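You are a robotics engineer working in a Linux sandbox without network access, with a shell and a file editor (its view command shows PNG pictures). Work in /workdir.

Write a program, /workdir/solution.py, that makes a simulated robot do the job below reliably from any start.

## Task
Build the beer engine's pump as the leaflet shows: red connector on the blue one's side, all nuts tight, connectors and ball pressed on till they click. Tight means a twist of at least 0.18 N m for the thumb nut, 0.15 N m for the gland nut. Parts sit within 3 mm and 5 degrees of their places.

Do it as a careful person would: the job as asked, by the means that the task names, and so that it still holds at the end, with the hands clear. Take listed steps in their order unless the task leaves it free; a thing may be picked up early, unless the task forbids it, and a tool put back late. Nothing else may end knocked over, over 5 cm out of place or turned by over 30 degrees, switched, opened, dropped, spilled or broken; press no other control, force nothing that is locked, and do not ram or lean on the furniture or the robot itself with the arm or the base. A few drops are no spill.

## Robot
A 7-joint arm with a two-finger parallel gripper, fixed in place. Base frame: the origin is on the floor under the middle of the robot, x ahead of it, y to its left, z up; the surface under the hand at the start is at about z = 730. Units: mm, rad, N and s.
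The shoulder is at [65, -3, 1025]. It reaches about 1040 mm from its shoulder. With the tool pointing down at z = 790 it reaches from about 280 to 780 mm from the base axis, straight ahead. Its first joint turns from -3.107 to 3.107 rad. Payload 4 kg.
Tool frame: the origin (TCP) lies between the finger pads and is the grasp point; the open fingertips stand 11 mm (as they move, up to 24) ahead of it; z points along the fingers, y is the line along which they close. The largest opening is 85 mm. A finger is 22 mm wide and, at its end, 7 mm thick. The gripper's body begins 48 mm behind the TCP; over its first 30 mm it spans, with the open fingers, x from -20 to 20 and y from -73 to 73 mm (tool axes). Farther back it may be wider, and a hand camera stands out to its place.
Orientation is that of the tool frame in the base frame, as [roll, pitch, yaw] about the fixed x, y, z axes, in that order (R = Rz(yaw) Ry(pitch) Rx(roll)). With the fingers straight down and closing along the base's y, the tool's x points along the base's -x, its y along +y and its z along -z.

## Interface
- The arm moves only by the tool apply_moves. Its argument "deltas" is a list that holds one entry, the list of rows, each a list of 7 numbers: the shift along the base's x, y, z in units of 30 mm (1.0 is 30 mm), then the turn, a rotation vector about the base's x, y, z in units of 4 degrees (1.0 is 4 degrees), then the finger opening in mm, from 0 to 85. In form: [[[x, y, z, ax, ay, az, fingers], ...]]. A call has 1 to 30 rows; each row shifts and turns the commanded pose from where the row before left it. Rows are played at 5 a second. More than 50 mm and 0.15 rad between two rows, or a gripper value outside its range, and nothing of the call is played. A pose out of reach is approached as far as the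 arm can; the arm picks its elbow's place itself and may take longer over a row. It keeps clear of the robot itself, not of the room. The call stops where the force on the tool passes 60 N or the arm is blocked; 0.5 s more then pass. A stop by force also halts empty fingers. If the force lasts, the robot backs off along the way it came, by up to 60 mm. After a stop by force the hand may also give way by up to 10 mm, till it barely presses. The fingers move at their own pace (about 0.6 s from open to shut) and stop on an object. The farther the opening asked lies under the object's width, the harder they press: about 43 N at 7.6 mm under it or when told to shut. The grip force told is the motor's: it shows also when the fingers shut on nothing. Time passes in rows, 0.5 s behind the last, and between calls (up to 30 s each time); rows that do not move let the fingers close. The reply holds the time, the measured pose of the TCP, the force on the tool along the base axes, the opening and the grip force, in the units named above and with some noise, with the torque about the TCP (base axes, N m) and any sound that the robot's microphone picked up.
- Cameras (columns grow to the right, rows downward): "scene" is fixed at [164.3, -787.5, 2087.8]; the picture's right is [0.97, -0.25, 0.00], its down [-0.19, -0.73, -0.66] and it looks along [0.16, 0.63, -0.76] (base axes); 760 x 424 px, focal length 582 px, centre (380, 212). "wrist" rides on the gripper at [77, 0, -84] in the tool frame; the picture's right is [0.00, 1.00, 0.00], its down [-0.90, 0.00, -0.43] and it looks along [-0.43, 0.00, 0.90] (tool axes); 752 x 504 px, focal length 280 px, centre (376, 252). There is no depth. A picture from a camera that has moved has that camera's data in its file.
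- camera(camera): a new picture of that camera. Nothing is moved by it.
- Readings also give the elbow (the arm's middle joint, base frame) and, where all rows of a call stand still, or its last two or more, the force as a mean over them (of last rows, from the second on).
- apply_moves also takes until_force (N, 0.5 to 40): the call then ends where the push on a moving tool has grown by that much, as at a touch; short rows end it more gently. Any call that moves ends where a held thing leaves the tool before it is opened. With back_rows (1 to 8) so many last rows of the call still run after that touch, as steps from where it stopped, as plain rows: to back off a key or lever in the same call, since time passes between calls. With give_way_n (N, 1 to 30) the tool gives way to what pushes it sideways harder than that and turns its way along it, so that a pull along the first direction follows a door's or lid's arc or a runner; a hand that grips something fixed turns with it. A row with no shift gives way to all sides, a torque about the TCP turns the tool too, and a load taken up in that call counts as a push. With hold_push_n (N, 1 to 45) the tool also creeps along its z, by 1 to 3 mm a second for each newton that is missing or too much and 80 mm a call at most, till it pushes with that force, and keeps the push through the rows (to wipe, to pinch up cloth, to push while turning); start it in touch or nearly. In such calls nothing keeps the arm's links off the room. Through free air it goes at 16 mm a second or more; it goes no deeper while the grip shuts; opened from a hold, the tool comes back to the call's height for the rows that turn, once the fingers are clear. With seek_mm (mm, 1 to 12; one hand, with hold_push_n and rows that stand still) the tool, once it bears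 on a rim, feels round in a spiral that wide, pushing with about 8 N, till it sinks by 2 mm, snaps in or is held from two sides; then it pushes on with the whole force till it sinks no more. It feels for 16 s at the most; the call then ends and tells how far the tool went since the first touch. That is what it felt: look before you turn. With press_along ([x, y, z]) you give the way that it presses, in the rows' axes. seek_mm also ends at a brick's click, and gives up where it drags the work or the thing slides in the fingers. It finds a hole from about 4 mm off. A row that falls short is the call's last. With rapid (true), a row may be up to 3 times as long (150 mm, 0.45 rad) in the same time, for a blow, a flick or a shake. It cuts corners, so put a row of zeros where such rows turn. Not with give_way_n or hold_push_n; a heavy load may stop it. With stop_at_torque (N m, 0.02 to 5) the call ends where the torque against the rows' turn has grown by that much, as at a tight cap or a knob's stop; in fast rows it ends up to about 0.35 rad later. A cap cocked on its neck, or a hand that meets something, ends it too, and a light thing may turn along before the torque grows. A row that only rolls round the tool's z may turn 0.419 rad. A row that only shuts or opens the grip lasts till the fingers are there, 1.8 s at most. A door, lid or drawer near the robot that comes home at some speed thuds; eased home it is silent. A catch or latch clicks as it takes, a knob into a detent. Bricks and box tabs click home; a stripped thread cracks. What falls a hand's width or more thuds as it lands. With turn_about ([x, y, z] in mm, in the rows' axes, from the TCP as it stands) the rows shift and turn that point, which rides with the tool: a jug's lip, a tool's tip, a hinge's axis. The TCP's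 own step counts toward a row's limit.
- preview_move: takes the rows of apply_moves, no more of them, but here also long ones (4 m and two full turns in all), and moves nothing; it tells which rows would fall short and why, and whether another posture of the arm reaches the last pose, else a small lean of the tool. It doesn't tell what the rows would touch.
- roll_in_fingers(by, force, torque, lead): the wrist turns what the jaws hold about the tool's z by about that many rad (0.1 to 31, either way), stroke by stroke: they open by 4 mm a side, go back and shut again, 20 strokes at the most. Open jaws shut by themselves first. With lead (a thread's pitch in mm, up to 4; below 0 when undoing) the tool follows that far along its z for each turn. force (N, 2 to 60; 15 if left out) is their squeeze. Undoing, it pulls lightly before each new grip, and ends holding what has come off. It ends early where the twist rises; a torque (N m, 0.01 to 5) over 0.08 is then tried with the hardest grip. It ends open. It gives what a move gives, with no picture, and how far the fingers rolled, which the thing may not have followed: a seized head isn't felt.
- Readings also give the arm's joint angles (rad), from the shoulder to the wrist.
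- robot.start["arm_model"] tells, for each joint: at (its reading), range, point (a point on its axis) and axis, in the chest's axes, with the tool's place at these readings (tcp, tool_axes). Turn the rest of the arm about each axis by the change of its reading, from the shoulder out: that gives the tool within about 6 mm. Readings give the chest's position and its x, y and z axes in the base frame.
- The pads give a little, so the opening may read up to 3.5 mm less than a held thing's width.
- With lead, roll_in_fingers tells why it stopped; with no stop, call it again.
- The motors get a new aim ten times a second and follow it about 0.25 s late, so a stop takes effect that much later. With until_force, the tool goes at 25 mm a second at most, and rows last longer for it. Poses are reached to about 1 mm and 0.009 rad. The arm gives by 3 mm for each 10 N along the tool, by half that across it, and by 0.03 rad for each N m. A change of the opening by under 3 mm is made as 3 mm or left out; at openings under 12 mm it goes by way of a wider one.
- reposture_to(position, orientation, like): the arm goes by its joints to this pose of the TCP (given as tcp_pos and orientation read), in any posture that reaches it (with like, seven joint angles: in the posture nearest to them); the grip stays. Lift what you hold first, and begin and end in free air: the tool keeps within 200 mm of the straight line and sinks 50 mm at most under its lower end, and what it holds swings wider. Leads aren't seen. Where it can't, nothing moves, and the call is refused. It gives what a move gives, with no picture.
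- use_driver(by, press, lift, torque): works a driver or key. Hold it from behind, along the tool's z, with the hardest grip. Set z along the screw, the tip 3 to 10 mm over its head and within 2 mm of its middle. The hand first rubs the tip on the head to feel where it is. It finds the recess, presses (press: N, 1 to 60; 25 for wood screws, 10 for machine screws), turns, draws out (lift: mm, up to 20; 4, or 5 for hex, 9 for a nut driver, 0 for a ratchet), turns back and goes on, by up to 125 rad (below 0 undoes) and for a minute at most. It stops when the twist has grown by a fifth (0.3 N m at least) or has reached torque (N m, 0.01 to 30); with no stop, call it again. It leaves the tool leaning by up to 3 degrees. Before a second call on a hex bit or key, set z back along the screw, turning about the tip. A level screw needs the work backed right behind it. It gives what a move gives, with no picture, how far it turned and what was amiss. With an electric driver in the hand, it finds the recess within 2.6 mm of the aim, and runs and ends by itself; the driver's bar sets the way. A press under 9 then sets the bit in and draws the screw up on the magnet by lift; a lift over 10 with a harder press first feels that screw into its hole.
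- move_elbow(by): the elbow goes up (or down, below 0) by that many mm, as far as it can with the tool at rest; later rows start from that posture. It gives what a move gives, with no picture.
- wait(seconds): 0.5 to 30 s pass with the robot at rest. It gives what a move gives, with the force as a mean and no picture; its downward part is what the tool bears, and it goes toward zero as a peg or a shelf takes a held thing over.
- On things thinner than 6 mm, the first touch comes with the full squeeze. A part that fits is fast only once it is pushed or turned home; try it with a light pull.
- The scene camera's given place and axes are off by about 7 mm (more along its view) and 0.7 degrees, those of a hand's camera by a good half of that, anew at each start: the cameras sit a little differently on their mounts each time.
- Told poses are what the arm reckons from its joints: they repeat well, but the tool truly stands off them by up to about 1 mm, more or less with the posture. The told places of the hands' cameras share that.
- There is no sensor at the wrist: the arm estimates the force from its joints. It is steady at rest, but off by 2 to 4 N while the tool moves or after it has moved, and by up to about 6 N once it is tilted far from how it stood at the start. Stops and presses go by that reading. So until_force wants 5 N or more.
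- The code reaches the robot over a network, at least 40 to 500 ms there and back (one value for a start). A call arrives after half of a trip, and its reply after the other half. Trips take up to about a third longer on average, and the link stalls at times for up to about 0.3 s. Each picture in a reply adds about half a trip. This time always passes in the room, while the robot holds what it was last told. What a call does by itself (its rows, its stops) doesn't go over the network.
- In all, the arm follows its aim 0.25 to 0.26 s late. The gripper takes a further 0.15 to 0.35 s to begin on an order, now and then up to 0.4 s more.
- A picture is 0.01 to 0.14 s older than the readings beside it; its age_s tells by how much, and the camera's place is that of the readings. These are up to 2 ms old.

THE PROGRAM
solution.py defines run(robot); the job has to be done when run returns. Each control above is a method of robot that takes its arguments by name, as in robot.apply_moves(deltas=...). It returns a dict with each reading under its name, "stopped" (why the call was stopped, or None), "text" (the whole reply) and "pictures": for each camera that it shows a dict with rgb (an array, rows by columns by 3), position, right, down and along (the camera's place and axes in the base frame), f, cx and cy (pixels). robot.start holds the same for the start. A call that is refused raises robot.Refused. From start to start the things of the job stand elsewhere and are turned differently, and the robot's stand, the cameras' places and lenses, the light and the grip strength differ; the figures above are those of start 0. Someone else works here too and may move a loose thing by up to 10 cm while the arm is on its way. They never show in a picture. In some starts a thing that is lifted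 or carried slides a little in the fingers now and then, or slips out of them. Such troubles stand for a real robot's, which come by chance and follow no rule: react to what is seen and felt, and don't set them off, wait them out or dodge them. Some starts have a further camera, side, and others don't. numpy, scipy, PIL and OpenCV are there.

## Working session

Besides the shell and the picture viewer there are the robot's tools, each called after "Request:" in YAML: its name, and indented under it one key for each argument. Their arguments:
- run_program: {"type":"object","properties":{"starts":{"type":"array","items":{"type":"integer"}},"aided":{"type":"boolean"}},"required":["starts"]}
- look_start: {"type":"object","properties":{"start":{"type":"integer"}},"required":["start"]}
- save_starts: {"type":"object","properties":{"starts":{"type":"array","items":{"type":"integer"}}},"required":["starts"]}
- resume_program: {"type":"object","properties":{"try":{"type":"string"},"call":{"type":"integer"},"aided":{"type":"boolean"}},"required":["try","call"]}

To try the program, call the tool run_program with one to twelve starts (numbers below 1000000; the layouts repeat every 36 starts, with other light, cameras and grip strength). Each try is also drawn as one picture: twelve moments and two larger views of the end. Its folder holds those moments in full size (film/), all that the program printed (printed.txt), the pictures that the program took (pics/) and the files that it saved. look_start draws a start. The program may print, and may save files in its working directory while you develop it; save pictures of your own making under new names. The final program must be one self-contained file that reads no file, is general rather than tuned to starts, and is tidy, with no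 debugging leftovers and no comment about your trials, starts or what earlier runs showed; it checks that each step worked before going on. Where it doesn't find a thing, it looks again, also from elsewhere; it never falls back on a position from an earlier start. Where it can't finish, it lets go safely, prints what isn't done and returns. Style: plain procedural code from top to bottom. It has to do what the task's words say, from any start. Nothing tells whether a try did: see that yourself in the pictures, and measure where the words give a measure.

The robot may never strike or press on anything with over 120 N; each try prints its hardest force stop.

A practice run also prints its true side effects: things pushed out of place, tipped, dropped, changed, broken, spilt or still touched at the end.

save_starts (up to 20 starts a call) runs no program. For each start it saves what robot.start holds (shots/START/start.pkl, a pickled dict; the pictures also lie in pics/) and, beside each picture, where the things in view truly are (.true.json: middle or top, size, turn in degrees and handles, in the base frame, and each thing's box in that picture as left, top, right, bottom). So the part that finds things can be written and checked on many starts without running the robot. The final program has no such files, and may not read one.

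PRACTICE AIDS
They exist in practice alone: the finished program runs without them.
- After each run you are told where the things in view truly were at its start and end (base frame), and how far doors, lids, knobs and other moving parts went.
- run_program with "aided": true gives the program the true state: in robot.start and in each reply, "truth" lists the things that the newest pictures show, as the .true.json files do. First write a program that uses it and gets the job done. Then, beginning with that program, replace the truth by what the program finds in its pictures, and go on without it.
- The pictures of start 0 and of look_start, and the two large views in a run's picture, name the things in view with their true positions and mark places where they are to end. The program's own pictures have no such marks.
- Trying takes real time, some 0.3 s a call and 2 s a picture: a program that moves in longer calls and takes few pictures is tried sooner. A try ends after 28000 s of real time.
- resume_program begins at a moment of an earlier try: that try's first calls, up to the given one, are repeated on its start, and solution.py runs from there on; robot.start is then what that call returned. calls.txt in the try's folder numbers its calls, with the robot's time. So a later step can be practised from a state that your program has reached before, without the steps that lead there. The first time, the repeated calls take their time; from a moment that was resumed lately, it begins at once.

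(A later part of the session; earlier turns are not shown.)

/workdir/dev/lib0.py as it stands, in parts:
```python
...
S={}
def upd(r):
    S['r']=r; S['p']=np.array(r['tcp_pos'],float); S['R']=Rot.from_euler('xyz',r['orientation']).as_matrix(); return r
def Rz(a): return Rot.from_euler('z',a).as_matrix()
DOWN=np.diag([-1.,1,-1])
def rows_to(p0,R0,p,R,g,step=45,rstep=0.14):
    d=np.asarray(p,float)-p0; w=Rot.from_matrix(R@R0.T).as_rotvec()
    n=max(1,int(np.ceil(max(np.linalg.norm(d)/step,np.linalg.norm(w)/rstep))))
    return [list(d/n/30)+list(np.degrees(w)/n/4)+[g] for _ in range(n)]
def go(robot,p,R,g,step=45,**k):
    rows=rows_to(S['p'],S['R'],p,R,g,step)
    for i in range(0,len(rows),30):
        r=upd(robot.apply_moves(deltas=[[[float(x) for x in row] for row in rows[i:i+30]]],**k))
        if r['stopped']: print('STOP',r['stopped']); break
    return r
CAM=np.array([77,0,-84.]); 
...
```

View /tmp/a.png

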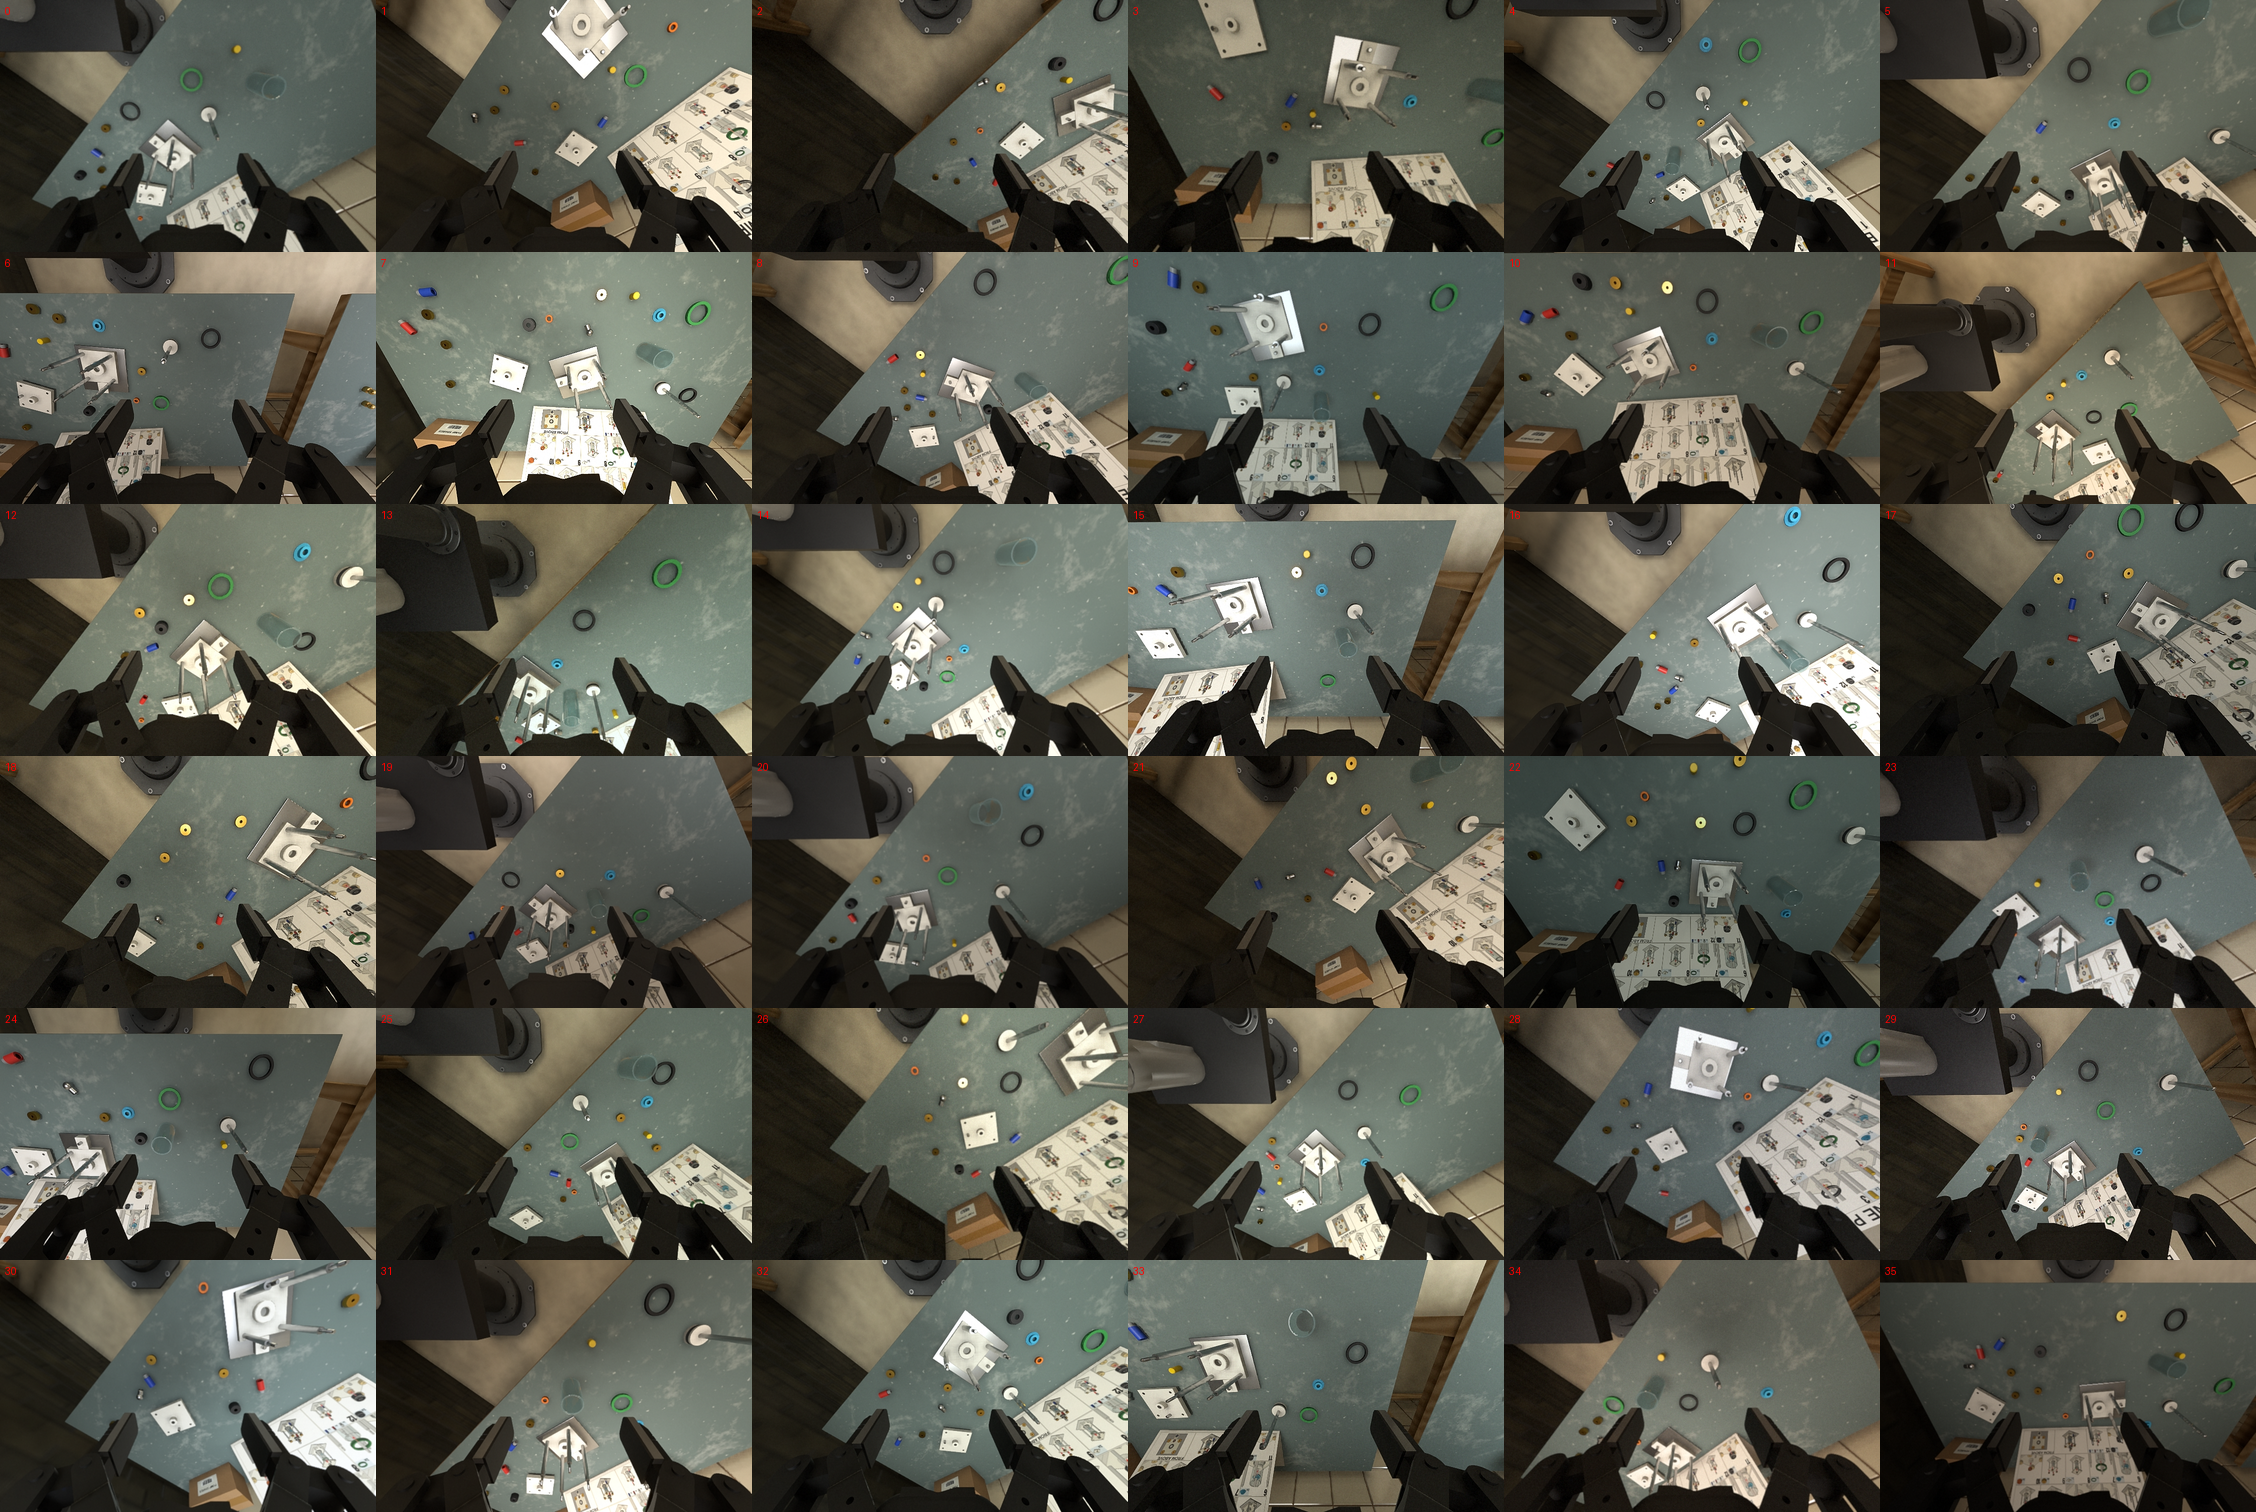

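```bash
cd /workdir; cat > dev/p1.py <<'E'
def run(robot):
    upd(robot.start)
    p=robot.start['pictures']['scene']
    go(robot,S['p']+[150,-200,150],DOWN,85)
    c=p['position']+p['along']*560+p['down']*110
    z=p['down']
    for name,x in (('xtoward',-p['along']),('side',p['right']),('xaway',p['along'])):
        R=np.c_[x,np.cross(z,x),z]
        try:
            r=upd(robot.reposture_to(position=[float(v) for v in c],orientation=[float(v) for v in Rot.from_matrix(R).as_euler('xyz')]))
        except robot.Refused as e:
            print('refused',e); continue
        print(name,r['text'])
        for g in ((85,50,20,0,85) if name=='xaway' else (85,)):
            r=go(robot,S['p'],S['R'],g); r=robot.wait(seconds=1); print(g,r['gripper_width'],r['tcp_pos'],r['orientation'],list(r['pictures']) if 'pictures' in r else None)
            robot.camera(camera='scene'); robot.camera(camera='wrist')
E
cat dev/lib0.py dev/p1.py > solution.py
```

```text
(no output)
```

Request:
run_program:
  starts: [13]

```text
start 13: the program ran to its end; ended at 58 s after 32 calls; force stops 0; side effects: none; picture: runs/006_start13/film.png
truly, at the start (base frame, mm): pump base middle [353.0, 294.0, 808.0], turned -46.0 degrees; foot valve middle [498.0, 595.0, 743.0], turned -128.0 degrees; bottom seal middle [140.0, 463.0, 734.0], turned 146.0 degrees; pump barrel middle [410.0, 432.0, 777.0], turned 20.0 degrees; piston middle [374.0, 504.0, 810.0], turned 154.0 degrees; flap valve middle [278.0, 391.0, 736.0], turned 128.0 degrees; top seal middle [29.0, 642.0, 734.0], turned 36.0 degrees; top block middle [550.0, 324.0, 747.0], turned -137.0 degrees; gland seal middle [636.0, 115.0, 734.0], turned -40.0 degrees; thumb nut middle [609.0, 533.0, 737.0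], turned 101.0 degrees; thumb nut middle [530.0, 153.0, 737.0], turned 158.0 degrees; thumb nut middle [439.0, 213.0, 737.0], turned 54.0 degrees; thumb nut middle [700.0, 300.0, 737.0], turned 157.0 degrees; gland nut middle [642.0, 9.0, 741.0], turned 37.0 degrees; rod ball middle [616.0, 385.0, 739.0], turned -27.0 degrees; inlet connector middle [464.0, 109.0, 739.0], turned -51.0 degrees
truly, at the end (base frame, mm): pump base middle [353.0, 294.0, 808.0], turned -46.0 degrees; bottom seal middle [140.0, 463.0, 734.0], turned 146.0 degrees; flap valve middle [278.0, 391.0, 736.0], turned 128.0 degrees; top seal middle [29.0, 642.0, 734.0], turned 36.0 degrees; top block middle [550.0, 324.0, 747.0], turned -137.0 degrees; gland seal middle [636.0, 115.0, 734.0], turned -40.0 degrees; thumb nut middle [609.0, 533.0, 737.0], turned 101.0 degrees; thumb nut middle [530.0, 153.0, 737.0], turned 158.0 degrees; thumb nut middle [439.0, 213.0, 737.0], turned 54.0 degrees; thumb nut middle [700.0, 300.0, 737.0], turned 157.0 degrees; gland nut middle [642.0, 9.0, 741.0], turned 37.0 degrees; rod ball middle [616.0, 385.0, 739.0], turned -27.0 degrees; inlet connector middle [464.0, 109.0, 739.0], turned -51.0 degrees; outlet connector middle [672.0, 225.0, 739.0], turned 132.0 degrees
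xtoward time: 14.3
tcp_pos: [342.5, -150.8, 1295.3]
orientation: [3.136, -0.919, -1.723]
wrist_force: [1.8, -0.5, -1.1]
moment: [-0.07, 0.02, -0.28]
gripper_width: 85.2
grip_force: 0.0
joint angles: [1.583, 0.155, 1.56, 1.424, 0.775, 1.82, -1.576]
elbow: [71.1, 72.1, 1438.9]
chest position: [0.1, -0.1, 1024.7]
chest axes: [[1.0, 0.0, 0.0], [0.0, 1.0, 0.0], [0.0, 0.0, 1.0]]
85 85.2 [342.5, -150.8, 1295.2] [3.135, -0.918, -1.723] []
side time: 26.4
tcp_pos: [342.5, -150.8, 1294.7]
orientation: [2.226, -0.004, -0.164]
wrist_force: [2.6, -0.1, 0.3]
moment: [-0.14, 0.12, -0.19]
gripper_width: 85.2
grip_force: 0.0
joint angles: [1.206, 0.771, 2.215, 1.419, 0.01, 1.513, 0.775]
elbow: [180.0, 271.9, 1323.1]
chest position: [0.1, -0.1, 1024.7]
chest axes: [[1.0, 0.0, 0.0], [0.0, 1.0, 0.0], [0.0, 0.0, 1.0]]
85 85.2 [342.5, -150.9, 1294.6] [2.226, -0.004, -0.164] []
xaway time: 34.7
tcp_pos: [342.6, -150.7, 1295.9]
orientation: [-3.138, 0.915, 1.412]
wrist_force: [3.1, -0.3, 0.6]
moment: [0.04, 0.17, -0.44]
gripper_width: 85.2
grip_force: 0.0
joint angles: [1.485, 0.408, 1.854, 1.417, 0.503, 1.632, 1.847]
elbow: [87.9, 170.9, 1409.1]
chest position: [0.1, -0.1, 1024.7]
chest axes: [[1.0, 0.0, 0.0], [0.0, 1.0, 0.0], [0.0, 0.0, 1.0]]
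85 85.2 [342.5, -150.8, 1295.8] [-3.138, 0.915, 1.41] []
50 50.0 [342.5, -150.8, 1295.8] [-3.138, 0.915, 1.41] []
20 20.1 [342.5, -150.8, 1295.8] [-3.138, 0.915, 1.41] []
0 0.0 [342.6, -150.8, 1295.8] [-3.138, 0.915, 1.41] []
85 85.2 [342.5, -150.8, 1295.8] [-3.138, 0.915, 1.41] []
```

```bash
cd /workdir; cat > dev/util.py <<'E'
import json,numpy as np,cv2,glob
from PIL import Image
def load(f):
    d=json.load(open(f[:-4]+'.json')); d={k:(np.array(v) if isinstance(v,list) else v) for k,v in d.items()}
    d['rgb']=np.array(Image.open(f).convert('RGB')); return d
def proj(p,X):
    d=np.asarray(X,float)-p['position']; z=d@p['along']
    return np.stack([p['cx']+p['f']*(d@p['right'])/z,p['cy']+p['f']*(d@p['down'])/z],-1)
def rectify(p,o,u,v,a,b,s=3,gamma=1.0,grid=10):
    A,B=np.meshgrid(np.arange(a[0],a[1],1/s),np.arange(b[0],b[1],1/s))
    uv=proj(p,np.asarray(o)+A[...,None]*np.asarray(u)+B[...,None]*np.asarray(v)).astype(np.float32)
    im=cv2.remap(p['rgb'],uv[...,0],uv[...,1],cv2.INTER_CUBIC)
    im=(255*(im/255.)**gamma).astype(np.uint8)
    if grid:
        ov=im.copy()
        for x in range(int(np.ceil(a[0]/grid))*grid,int(a[1]),grid):
            cv2.line(ov,(int((x-a[0])*s),0),(int((x-a[0])*s),im.shape[0]),(255,0,0) if x%(5*grid)==0 else (255,255,0),1)
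        for y in range(int(np.ceil(b[0]/grid))*grid,int(b[1]),grid):
            cv2.line(ov,(0,int((y-b[0])*s)),(im.shape[1],int((y-b[0])*s)),(255,0,0) if y%(5*grid)==0 else (255,255,0),1)
        im=cv2.addWeighted(im,0.75,ov,0.25,0)
        for x in range(int(np.ceil(a[0]/grid/5))*grid*5,int(a[1]),grid*5): cv2.putText(im,str(x),(int((x-a[0])*s),12),0,0.4,(255,0,0))
        for y in range(int(np.ceil(b[0]/grid/5))*grid*5,int(b[1]),grid*5): cv2.putText(im,str(y),(0,int((y-b[0])*s)),0,0.4,(255,0,0))
    return im
def sheet(ims,cols,out='/tmp/a.png'):
    h=max(i.shape[0] for i in ims); w=max(i.shape[1] for i in ims); rows=-(-len(ims)//cols)
    W=np.zeros((h*rows,w*cols,3),np.uint8)
    for k,i in enumerate(ims):
        if i.ndim==2: i=np.dstack([i]*3)
        W[k//cols*h:k//cols*h+i.shape[0],k%cols*w:k%cols*w+i.shape[1]]=i
    Image.fromarray(W).save(out)
E
python3 -c "
import sys; sys.path.insert(0,'dev')
from util import *
f=sorted(glob.glob('runs/006_start13/pics/*_scene.png'))[1:]
print(f)
ims=[]
for x in f[:6]:
    p=load(x); ims.append(rectify(p,[342.5,-150.8,1295.5],p['right'],p['down'],(-130,130),(-260,40),2.5,0.5))
sheet(ims,3)
"
```

```text
['runs/006_start13/pics/006_scene.png', 'runs/006_start13/pics/012_scene.png', 'runs/006_start13/pics/018_scene.png', 'runs/006_start13/pics/022_scene.png', 'runs/006_start13/pics/026_scene.png', 'runs/006_start13/pics/030_scene.png', 'runs/006_start13/pics/034_scene.png']
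```

View /tmp/a.png

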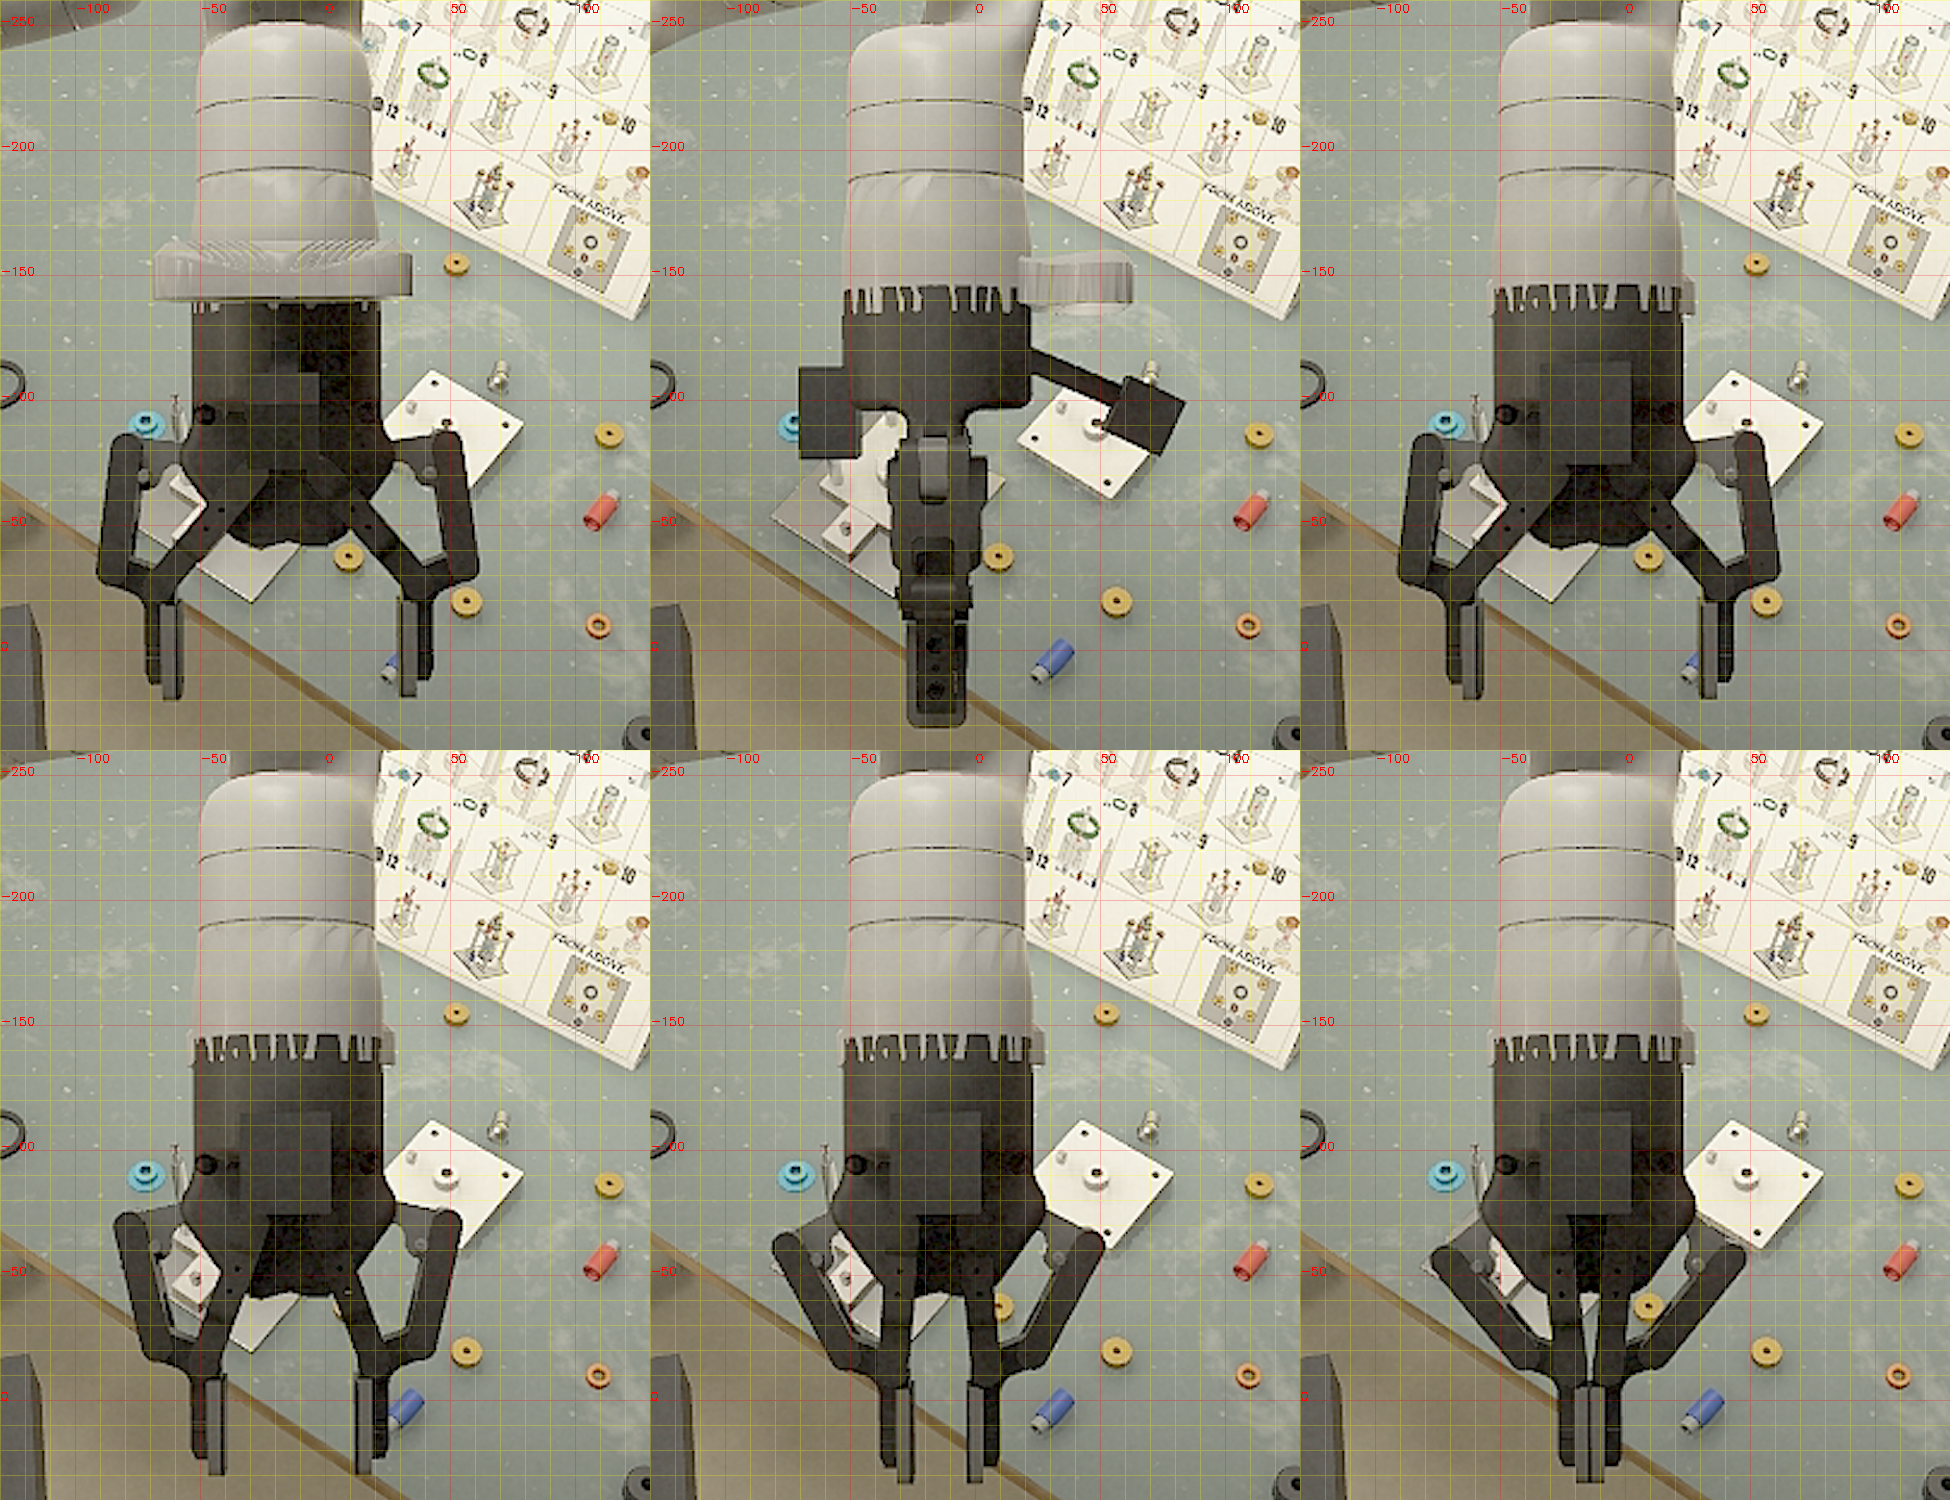

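```bash
cd /workdir; cat >> dev/lib0.py <<'E'
def tipz(w): return np.sqrt(57.5**2-(w/2-5.7)**2)-33.2
def hand_boxes(w):
    t=tipz(w); h=w/2
    b=[(-20,20,-45,45,-106,-48),(-38,38,-40,40,-310,-103),(-56,-29,-19,19,-122,-83),(37,101,-18,18,-130,-83),(0,79,-47,47,-168,-141)]
    for s in (1,-1):
        for x,y0,y1,z0,z1 in ((11,h,h+8,t-38,t),(11,h,h+15,t-40,t-6),(20,min(h,12),h+34,t-62,t-38),(8,20,max(h+34,64)+2,-96,t-55)):
            b.append((-x,x,min(s*y0,s*y1),max(s*y0,s*y1),z0,z1))
    b=np.array(b,float); return b[:,0::2],b[:,1::2]
def clearance(p,R,w,pts):
    lo,hi=hand_boxes(w); q=((pts-p)@R)[:,None]
    d=np.linalg.norm(np.maximum(0,np.maximum(lo-q,q-hi)),axis=2).min()
    low=p[2]+(np.minimum(lo*R[2],hi*R[2])).sum(1).min()-730
    return d,low
def cloud(things):
    P=[]
    for t in things:
        c=np.array(t['centre']); r=max(t['size'][:2])/2 if t['tilt']<10 else t['size'][2]/2; z1=t['foot_top_z'][1]
        if t['name'] in('pump base','top block'): r*=1.2
        for z in np.linspace(730,z1,int((z1-730)/10)+2):
            rr=r if not(t['name']=='piston' and z>760) else 6
            for k in (0,.5,1):
                a=np.linspace(0,6.28,16); P.append(np.c_[c[0]+k*rr*np.cos(a),c[1]+k*rr*np.sin(a),0*a+z])
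    return np.vstack(P)
def yawR(a,tilt=0):
    # tool x (camera side) points along azimuth a; tilt>0 leans the fingers toward the camera side
    return Rz(a)@Rot.from_euler('y',-tilt).as_matrix()@np.diag([1.,-1,-1])
def fly(robot,p,R,g,z=960):
    p=np.array(p,float)
    if S['p'][2]<z-1: go(robot,[*S['p'][:2],z],S['R'],g)
    az=lambda p:np.arctan2(p[1],p[0]-60)
    ya=lambda R:np.arctan2(-R[0,1],R[1,1])+np.pi
    wrap=lambda a:(a+np.pi)%(2*np.pi)-np.pi
    q7=S['r']['joint angles'][6]
    rel0=wrap(ya(S['R'])-az(S['p'])); 
    if abs(rel0)>2 and rel0*q7>0: rel0-=2*np.pi*np.sign(rel0)
    rel1=wrap(ya(R)-az(p)); dy=rel1+az(p)-rel0-az(S['p'])
    top=np.array([*p[:2],max(z,p[2])]); p0=S['p']; R0=S['R']
    n=int(max(abs(dy)/0.12,np.linalg.norm(top-p0)/40,4))+1
    w=Rot.from_matrix((Rz(dy)@R0).T@R).as_rotvec()
    rows=[];pp,RR=p0,R0
    for i in range(1,n+1):
        s=i/n; a=az(p0)+(az(top)-az(p0))*s; r=np.hypot(p0[0]-60,p0[1])*(1-s)+np.hypot(top[0]-60,top[1])*s
        q=np.array([60+r*np.cos(a),r*np.sin(a),p0[2]*(1-s)+top[2]*s]); Q=Rz(dy*s)@R0@Rot.from_rotvec(w*s).as_matrix()
        rows+=rows_to(pp,RR,q,Q,g); pp,RR=q,Q
    for i in range(0,len(rows),30):
        r=upd(robot.apply_moves(deltas=[[[float(x) for x in row] for row in rows[i:i+30]]]))
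    if np.linalg.norm(S['p']-top)>5: print('SHORT',top,r['text']); return None
    return go(robot,p,R,g)
E
cat > dev/p1.py <<'E'
import json
def run(robot):
    upd(robot.start)
    th={}
    def note(r):
        for t in r.get('truth',[]): th[(t['name'],tuple(t['centre']))]=t
    print(type(robot.start['truth']),str(robot.start['truth'])[:300])
    note(robot.start)
    log=[]
    def pic(tag):
        robot.wait(seconds=0.5)
        r=robot.camera(camera='wrist'); note(r); log.append((tag,S['r']['tcp_pos'],S['r']['orientation'],S['r']['joint angles'])); print(tag,log[-1][1:])
    for a in (-2.4,-1.2,0,1.2,2.4):
        fly(robot,[480,0,980],yawR(a),85); pic('cal')
    for y in (300,100,-100,-300):
        fly(robot,[500,y,1060],yawR(np.arctan2(y,440),0.44),85); pic('survey')
    things=list(th.values()); pts=cloud(things); print(len(things))
    seen=set()
    for t in things:
        if t['name'] in seen: continue
        seen.add(t['name'])
        c=np.array(t['centre']); az=np.arctan2(c[1],c[0]-60)
        big=t['name'] in('pump base','top block','piston','pump barrel')
        views=[(0,88,125),(-0.7,25,75)] if not big else {'pump base':[(0,89,200),(-0.7,20,190),(-0.7,50,170)],'top block':[(0,89,140),(-0.7,25,130)],'piston':[(-0.7,15,150),(-0.3,60,170)],'pump barrel':[(-0.7,20,130),(0,80,150)]}[t['name']]
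        for tilt,el,dist in views:
            best=None
            for rel in np.radians(np.arange(-150,151,15)):
                R=yawR(az+rel,tilt); e=np.radians(el)
                cam=c+dist*np.array([np.cos(az+rel)*np.cos(e),np.sin(az+rel)*np.cos(e),np.sin(e)])
                p=cam-R@CAM
                ok=True
                for z in (p[2],max(960,p[2])):
                    w=np.array([*p[:2],z])-R[:,2]*309.5; d=np.linalg.norm(w-[60,0,1024.7])
                    if d>715 or d<300: ok=False
                if not ok or (p-R[:,2]*200)@[1,0,0]>680: continue
                d,low=clearance(p,R,85,pts)
                d=min([d]+[clearance(p+[0,0,h],R,85,pts)[0] for h in (30,60,100)])
                if low>6 and d>8:
                    sc=min(d,30)+abs(rel)*4
                    if best is None or sc>best[0]: best=(sc,p,R)
            if best is None: print('no view',t['name'],tilt); continue
            if fly(robot,best[1],best[2],85): pic(t['name'])
    json.dump(dict(log=log,things=things),open('log.json','w'))
E
cat dev/lib0.py dev/p1.py > solution.py
```

```text
(no output)
```

Request:
run_program:
  starts: [6,33]
  aided: true

```text
start 6: the program ran to its end; ended at 155 s after 102 calls; force stops 0; side effects: none; picture: runs/007_start6/film.png
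truly, at the start (base frame, mm): pump base middle [468.0, 39.0, 808.0], turned 85.0 degrees; foot valve middle [372.0, -107.0, 743.0], turned -73.0 degrees; bottom seal middle [367.0, 382.0, 734.0], turned 161.0 degrees; pump barrel middle [625.0, 30.0, 777.0], turned -157.0 degrees; piston middle [389.0, 263.0, 810.0], turned 142.0 degrees; flap valve middle [331.0, 58.0, 736.0], turned -9.0 degrees; top seal middle [598.0, 216.0, 734.0], turned 48.0 degrees; top block middle [569.0, -217.0, 747.0], turned -21.0 degrees; gland seal middle [586.0, 128.0, 734.0], turned 154.0 degrees; thumb nut middle [469.0, 165.0, 737.0], turned -75.0 degrees; thumb nut middle [288.0, -104.0, 737.0], turned 143.0 degrees; thumb nut middle [710.0, -326.0, 737.0], turned -82.0 degrees; thumb nut middle [312.0, -44.0, 737.0], turned 175.0 degrees; gland nut middle [629.0, -53.0, 741.0], turned -141.0 degrees; rod ball middle [388.0, -356.0, 739.0], turned 6.0 degrees; inlet connector middle [575.0, -436.0, 739.0], turned -1.0 degrees
truly, at the end (base frame, mm): pump base middle [468.0, 39.0, 808.0], turned 85.0 degrees; foot valve middle [372.0, -107.0, 743.0], turned -73.0 degrees; bottom seal middle [367.0, 382.0, 734.0], turned 161.0 degrees; pump barrel middle [625.0, 30.0, 777.0], turned -157.0 degrees; piston middle [389.0, 263.0, 810.0], turned 142.0 degrees; flap valve middle [331.0, 58.0, 736.0], turned -9.0 degrees; top seal middle [598.0, 216.0, 734.0], turned 48.0 degrees; top block middle [569.0, -217.0, 747.0], turned -21.0 degrees; thumb nut middle [288.0, -104.0, 737.0], turned 143.0 degrees; thumb nut middle [710.0, -326.0, 737.0], turned -82.0 degrees; thumb nut middle [312.0, -44.0, 737.0], turned 175.0 degrees; gland nut middle [629.0, -53.0, 741.0], turned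 -141.0 degrees; inlet connector middle [575.0, -436.0, 739.0], turned -1.0 degrees; outlet connector middle [401.0, -246.0, 739.0], turned -108.0 degrees; pump spares carton middle [850.0, -440.0, 780.0], turned -97.0 degrees
 -51.0, 1116.9]
out of reach, approached as far as the arm can: row 2 (row 2: joint 6, 7 at its end (1 is at the shoulder); short by 5.0 mm and 0.07 rad)
joints allow a turn about the tool's z of: [6.109, 0.0]
chest position: [-0.0, 0.0, 1024.8]
chest axes: [[1.0, 0.0, 0.0], [0.0, 1.0, 0.0], [0.0, 0.0, 1.0]]
no view thumb nut -0.7
SHORT [ 675.37755245 -108.90472408  960.        ] time: 123.8
tcp_pos: [614.0, 181.8, 959.3]
orientation: [-3.14, 0.005, -2.207]
wrist_force: [0.9, 0.7, 1.3]
moment: [0.01, 0.27, 0.18]
gripper_width: 85.1
grip_force: 0.0
joint angles: [-0.094, 1.363, -2.012, 1.068, 1.597, 2.051, 3.063]
elbow: [466.9, -52.8, 1117.1]
out of reach, approached as far as the arm can: row 1 (row 1: joint 6, 7 at its end (1 is at the shoulder); short by 8.0 mm and 0.105 rad)
joints allow a turn about the tool's z of: [6.109, 0.0]
chest position: [-0.0, 0.0, 1024.8]
chest axes: [[1.0, 0.0, 0.0], [0.0, 1.0, 0.0], [0.0, 0.0, 1.0]]
SHORT [621.42890682  -8.60693502 960.        ] time: 124.9
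tcp_pos: [613.8, 179.2, 959.2]
orientation: [-3.137, 0.013, -2.201]
wrist_force: [0.7, 0.9, 2.0]
moment: [-0.23, 0.16, -0.03]
gripper_width: 85.1
grip_force: 0.1
joint angles: [-0.106, 1.367, -2.014, 1.087, 1.595, 2.044, 3.063]
elbow: [467.0, -58.0, 1116.0]
out of reach, approached as far as the arm can: row 1 (row 1: joint 6, 7 at its end (1 is at the shoulder); short by 12.0 mm and 0.07 rad)
joints allow a turn about the tool's z of: [6.109, 0.0]
chest position: [-0.0, 0.0, 1024.8]
chest axes: [[1.0, 0.0, 0.0], [0.0, 1.0, 0.0], [0.0, 0.0, 1.0]]
rod ball ([456.5, -378.7, 780.9], [3.136, 0.0, 2.836], [-1.342, 1.452, -1.564, 1.431, 1.449, 1.578, 2.747])
rod ball ([431.1, -370.3, 757.0], [-3.14, 0.698, 2.843], [-1.829, 1.773, -1.602, 2.124, 2.129, 1.126, 2.496])
SHORT [ 605.9864235  -370.30329457  960.        ] time: 148.4
tcp_pos: [472.5, -374.8, 959.6]
orientation: [3.142, 0.529, -3.093]
wrist_force: [0.2, -2.0, 0.1]
moment: [0.08, -0.07, 0.21]
gripper_width: 85.1
grip_force: 0.0
joint angles: [-1.499, 1.571, -2.229, 1.635, 1.573, 1.7, 3.058]
elbow: [74.0, -421.0, 1030.0]
out of reach, approached as far as the arm can: row 4 (row 4: joint 7 at its end (1 is at the shoulder); short by 14.0 mm and 0.14 rad)
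joints allow a turn about the tool's z of: [6.109, 0.0]
chest position: [-0.0, 0.0, 1024.8]
chest axes: [[1.0, 0.0, 0.0], [0.0, 1.0, 0.0], [0.0, 0.0, 1.0]]
inlet connector ([618.5, -444.9, 755.9], [-3.14, 0.7, 2.966], [-1.417, 1.766, -1.716, 1.452, 1.927, 1.002, 2.922])

start 33: the program ran to its end; ended at 135 s after 85 calls; force stops 0; side effects: none; picture: runs/007_start33/film.png
truly, at the start (base frame, mm): pump base middle [494.0, 66.0, 808.0], turned 93.0 degrees; foot valve middle [503.0, -76.0, 743.0], turned -48.0 degrees; bottom seal middle [461.0, 421.0, 734.0], turned -103.0 degrees; pump barrel middle [385.0, 285.0, 777.0], turned 42.0 degrees; piston middle [639.0, 194.0, 810.0], turned 37.0 degrees; flap valve middle [556.0, 318.0, 736.0], turned -109.0 degrees; top seal middle [666.0, 287.0, 734.0], turned 148.0 degrees; top block middle [614.0, -154.0, 747.0], turned 93.0 degrees; gland seal middle [501.0, -450.0, 734.0], turned 53.0 degrees; thumb nut middle [288.0, -102.0, 737.0], turned -41.0 degrees; thumb nut middle [469.0, -218.0, 737.0], turned 127.0 degrees; thumb nut middle [324.0, -219.0, 737.0], turned 178.0 degrees; thumb nut middle [521.0, -328.0, 737.0], turned 108.0 degrees; gland nut middle [626.0, -460.0, 741.0], turned 137.0 degrees; rod ball middle [593.0, -269.0, 739.0], turned 66.0 degrees; inlet connector middle [406.0, -136.0, 739.0], turned -68.0 degrees
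truly, at the end (base frame, mm): pump base middle [494.0, 66.0, 808.0], turned 93.0 degrees; foot valve middle [503.0, -76.0, 743.0], turned -48.0 degrees; bottom seal middle [461.0, 421.0, 734.0], turned -103.0 degrees; pump barrel middle [403.0, 374.0, 777.0], turned 38.0 degrees; piston middle [639.0, 194.0, 810.0], turned 37.0 degrees; flap valve middle [556.0, 318.0, 736.0], turned -109.0 degrees; top seal middle [666.0, 287.0, 734.0], turned 148.0 degrees; top block middle [614.0, -154.0, 747.0], turned 93.0 degrees; gland seal middle [501.0, -450.0, 734.0], turned 53.0 degrees; thumb nut middle [288.0, -102.0, 737.0], turned -41.0 degrees; thumb nut middle [469.0, -218.0, 737.0], turned 127.0 degrees; thumb nut middle [324.0, -219.0, 737.0], turned 178.0 degrees; thumb nut middle [521.0, -328.0, 737.0], turned 108.0 degrees; gland nut middle [626.0, -460.0, 741.0], turned 137.0 degrees; rod ball middle [593.0, -269.0, 739.0], turned 66.0 degrees; inlet connector middle [406.0, -136.0, 739.0], turned -68.0 degrees
639.4, -249.6, 960.1]
orientation: [-3.138, 0.677, -2.869]
wrist_force: [1.3, -1.9, 1.7]
moment: [0.28, 0.45, 0.27]
gripper_width: 85.2
grip_force: 0.1
joint angles: [-1.206, 1.532, -2.063, 1.548, 1.599, 1.389, 3.063]
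elbow: [196.0, -398.0, 1047.0]
out of reach, approached as far as the arm can: row 3 (row 3: joint 7 at its end (1 is at the shoulder); short by 25.0 mm and 0.052 rad)
joints allow a turn about the tool's z of: [6.109, 0.0]
chest position: [0.0, -0.1, 1024.8]
chest axes: [[1.0, 0.0, 0.0], [0.0, 1.0, 0.0], [0.0, 0.0, 1.0]]
SHORT [ 632.79525271 -329.76638386  960.        ] time: 124.5
tcp_pos: [639.5, -249.3, 960.0]
orientation: [-3.138, 0.677, -2.869]
wrist_force: [1.2, -1.6, 1.7]
moment: [0.23, 0.45, 0.24]
gripper_width: 85.2
grip_force: 0.0
joint angles: [-1.206, 1.532, -2.063, 1.548, 1.599, 1.389, 3.061]
elbow: [196.0, -398.0, 1047.0]
out of reach, approached as far as the arm can: row 1 (row 1: joint 7 at its end (1 is at the shoulder); short by 2.0 mm and 0.122 rad)
joints allow a turn about the tool's z of: [6.109, 0.0]
chest position: [0.0, -0.1, 1024.8]
chest axes: [[1.0, 0.0, 0.0], [0.0, 1.0, 0.0], [0.0, 0.0, 1.0]]
SHORT [ 602.19362109 -224.9143674   960.        ] time: 125.9
tcp_pos: [639.5, -249.3, 959.9]
orientation: [-3.138, 0.677, -2.869]
wrist_force: [1.1, -1.8, 1.6]
moment: [0.26, 0.43, 0.25]
gripper_width: 85.2
grip_force: 0.0
joint angles: [-1.206, 1.532, -2.063, 1.548, 1.599, 1.389, 3.061]
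elbow: [196.0, -398.0, 1047.0]
out of reach, approached as far as the arm can: row 1 (row 1: joint 7 at its end (1 is at the shoulder); short by 4.0 mm and 0.105 rad)
joints allow a turn about the tool's z of: [6.109, 0.0]
chest position: [0.0, -0.1, 1024.8]
chest axes: [[1.0, 0.0, 0.0], [0.0, 1.0, 0.0], [0.0, 0.0, 1.0]]
SHORT [ 451.25962227 -192.81357353  960.        ] time: 128.5
tcp_pos: [639.5, -249.3, 959.9]
orientation: [-3.138, 0.677, -2.869]
wrist_force: [1.4, -1.8, 1.7]
moment: [0.25, 0.47, 0.26]
gripper_width: 85.2
grip_force: 0.1
joint angles: [-1.206, 1.532, -2.063, 1.548, 1.599, 1.389, 3.061]
elbow: [196.0, -398.0, 1047.0]
out of reach, approached as far as the arm can: row 1 (row 1: joint 7 at its end (1 is at the shoulder); short by 5.0 mm and 0.122 rad)
joints allow a turn about the tool's z of: [6.109, 0.0]
chest position: [0.0, -0.1, 1024.8]
chest axes: [[1.0, 0.0, 0.0], [0.0, 1.0, 0.0], [0.0, 0.0, 1.0]]
inlet connector ([441.3, -107.9, 852.8], [-3.141, 0.703, -2.466], [-1.084, 2.152, -2.665, 2.241, 1.618, 2.047, 3.067])
```

```bash
cd /workdir; grep -E "^(cal|survey|pump|foot|bottom|piston|flap|top|gland|thumb|rod|inlet|outlet|no view|<cl)" runs/007_start6/printed.txt | cut -c1-400; python3 -c "
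import sys; sys.path.insert(0,'dev')
from util import *
f=sorted(glob.glob('runs/007_start6/pics/*_wrist.png'))[1:]
L=json.load(open('runs/007_start6/log.json'))['log']
print(len(f),len(L))
sheet([load(x)['rgb'][::2,::2] for x in f],5)
"
```

```text
<class 'list'> [{'name': 'pump base', 'centre': [468.0, 39.0, 808.0], 'size': [150.0, 155.0, 156.0], 'yaw': 85.0, 'tilt': 0, 'foot_top_z': [730.0, 886.0]}, {'name': 'foot valve', 'centre': [372.0, -107.0, 743.0], 'size': [16.0, 16.0, 27.0], 'yaw': -73.0, 'tilt': 0, 'foot_top_z': [730.0, 757.0]}, {'name': 'bottom s
cal ([479.9, -1.0, 980.3], [3.138, -0.003, -2.4], [-0.799, 0.873, -1.574, 1.649, 0.871, 1.527, 3.049])
cal ([478.6, 0.1, 979.8], [3.138, -0.002, -2.051], [-0.646, 1.307, -2.096, 1.66, 1.22, 2.049, 3.061])
cal ([476.5, 1.3, 978.5], [-3.136, 0.0, -2.033], [-0.648, 1.309, -2.1, 1.677, 1.222, 2.046, 3.065])
cal ([475.8, 2.6, 979.0], [-3.136, 0.0, -2.032], [-0.646, 1.307, -2.1, 1.679, 1.22, 2.044, 3.061])
cal ([474.9, 3.6, 977.8], [-3.136, 0.0, -2.025], [-0.644, 1.309, -2.1, 1.684, 1.218, 2.042, 3.063])
survey ([474.0, 4.8, 977.9], [-3.128, 0.004, -2.016], [-0.644, 1.307, -2.101, 1.696, 1.22, 2.039, 3.063])
survey ([473.4, 5.9, 977.7], [-3.128, 0.004, -2.016], [-0.642, 1.307, -2.101, 1.698, 1.218, 2.037, 3.06])
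survey ([473.4, 5.9, 977.7], [-3.127, 0.004, -2.007], [-0.642, 1.307, -2.103, 1.698, 1.218, 2.039, 3.067])
survey ([473.4, 5.9, 977.7], [-3.127, 0.004, -2.007], [-0.642, 1.307, -2.103, 1.698, 1.218, 2.039, 3.067])
no view pump base -0.7
pump base ([469.9, 42.5, 923.7], [3.14, 0.703, -2.266], [-1.0, 1.686, -2.231, 2.225, 1.491, 1.497, 2.8])
foot valve ([396.3, -67.9, 911.4], [3.138, 0.698, -2.166], [-1.037, 1.988, -2.744, 2.189, 1.276, 2.049, 3.063])
bottom seal ([378.0, 454.2, 774.6], [3.138, 0.002, -1.726], [0.389, 1.47, -1.567, 1.41, 1.468, 1.58, 2.758])
no view bottom seal -0.7
no view pump barrel -0.7
pump barrel ([668.6, 57.4, 839.9], [-3.14, 0.0, -2.566], [-0.358, 1.403, -1.635, 1.103, 1.452, 1.703, 2.96])
piston ([393.2, 275.9, 899.4], [3.138, 0.298, -1.944], [-0.236, 1.292, -1.869, 2.014, 1.367, 1.466, 2.496])
flap valve ([333.6, 131.4, 776.2], [3.14, -0.002, -1.62], [-0.361, 1.51, -1.721, 2.29, 1.422, 1.642, 2.724])
no view flap valve -0.7
no view top seal -0.7
top block ([643.2, -209.2, 802.8], [-3.136, 0.003, -3.021], [-0.791, 1.464, -1.623, 1.098, 1.504, 1.665, 2.948])
top block ([564.2, -216.6, 786.1], [3.133, 0.7, -3.027], [-1.412, 1.78, -1.733, 2.028, 2.002, 1.178, 2.651])
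gland seal ([638.7, 178.5, 775.6], [-3.139, 0.002, -2.38], [-0.182, 1.471, -1.548, 1.183, 1.473, 1.587, 2.901])
no view gland seal -0.7
no view thumb nut -0.7
rod ball ([456.5, -378.7, 780.9], [3.136, 0.0, 2.836], [-1.342, 1.452, -1.564, 1.431, 1.449, 1.578, 2.747])
rod ball ([431.1, -370.3, 757.0], [-3.14, 0.698, 2.843], [-1.829, 1.773, -1.602, 2.124, 2.129, 1.126, 2.496])
inlet connector ([618.5, -444.9, 755.9], [-3.14, 0.7, 2.966], [-1.417, 1.766, -1.716, 1.452, 1.927, 1.002, 2.922])
21 21
```

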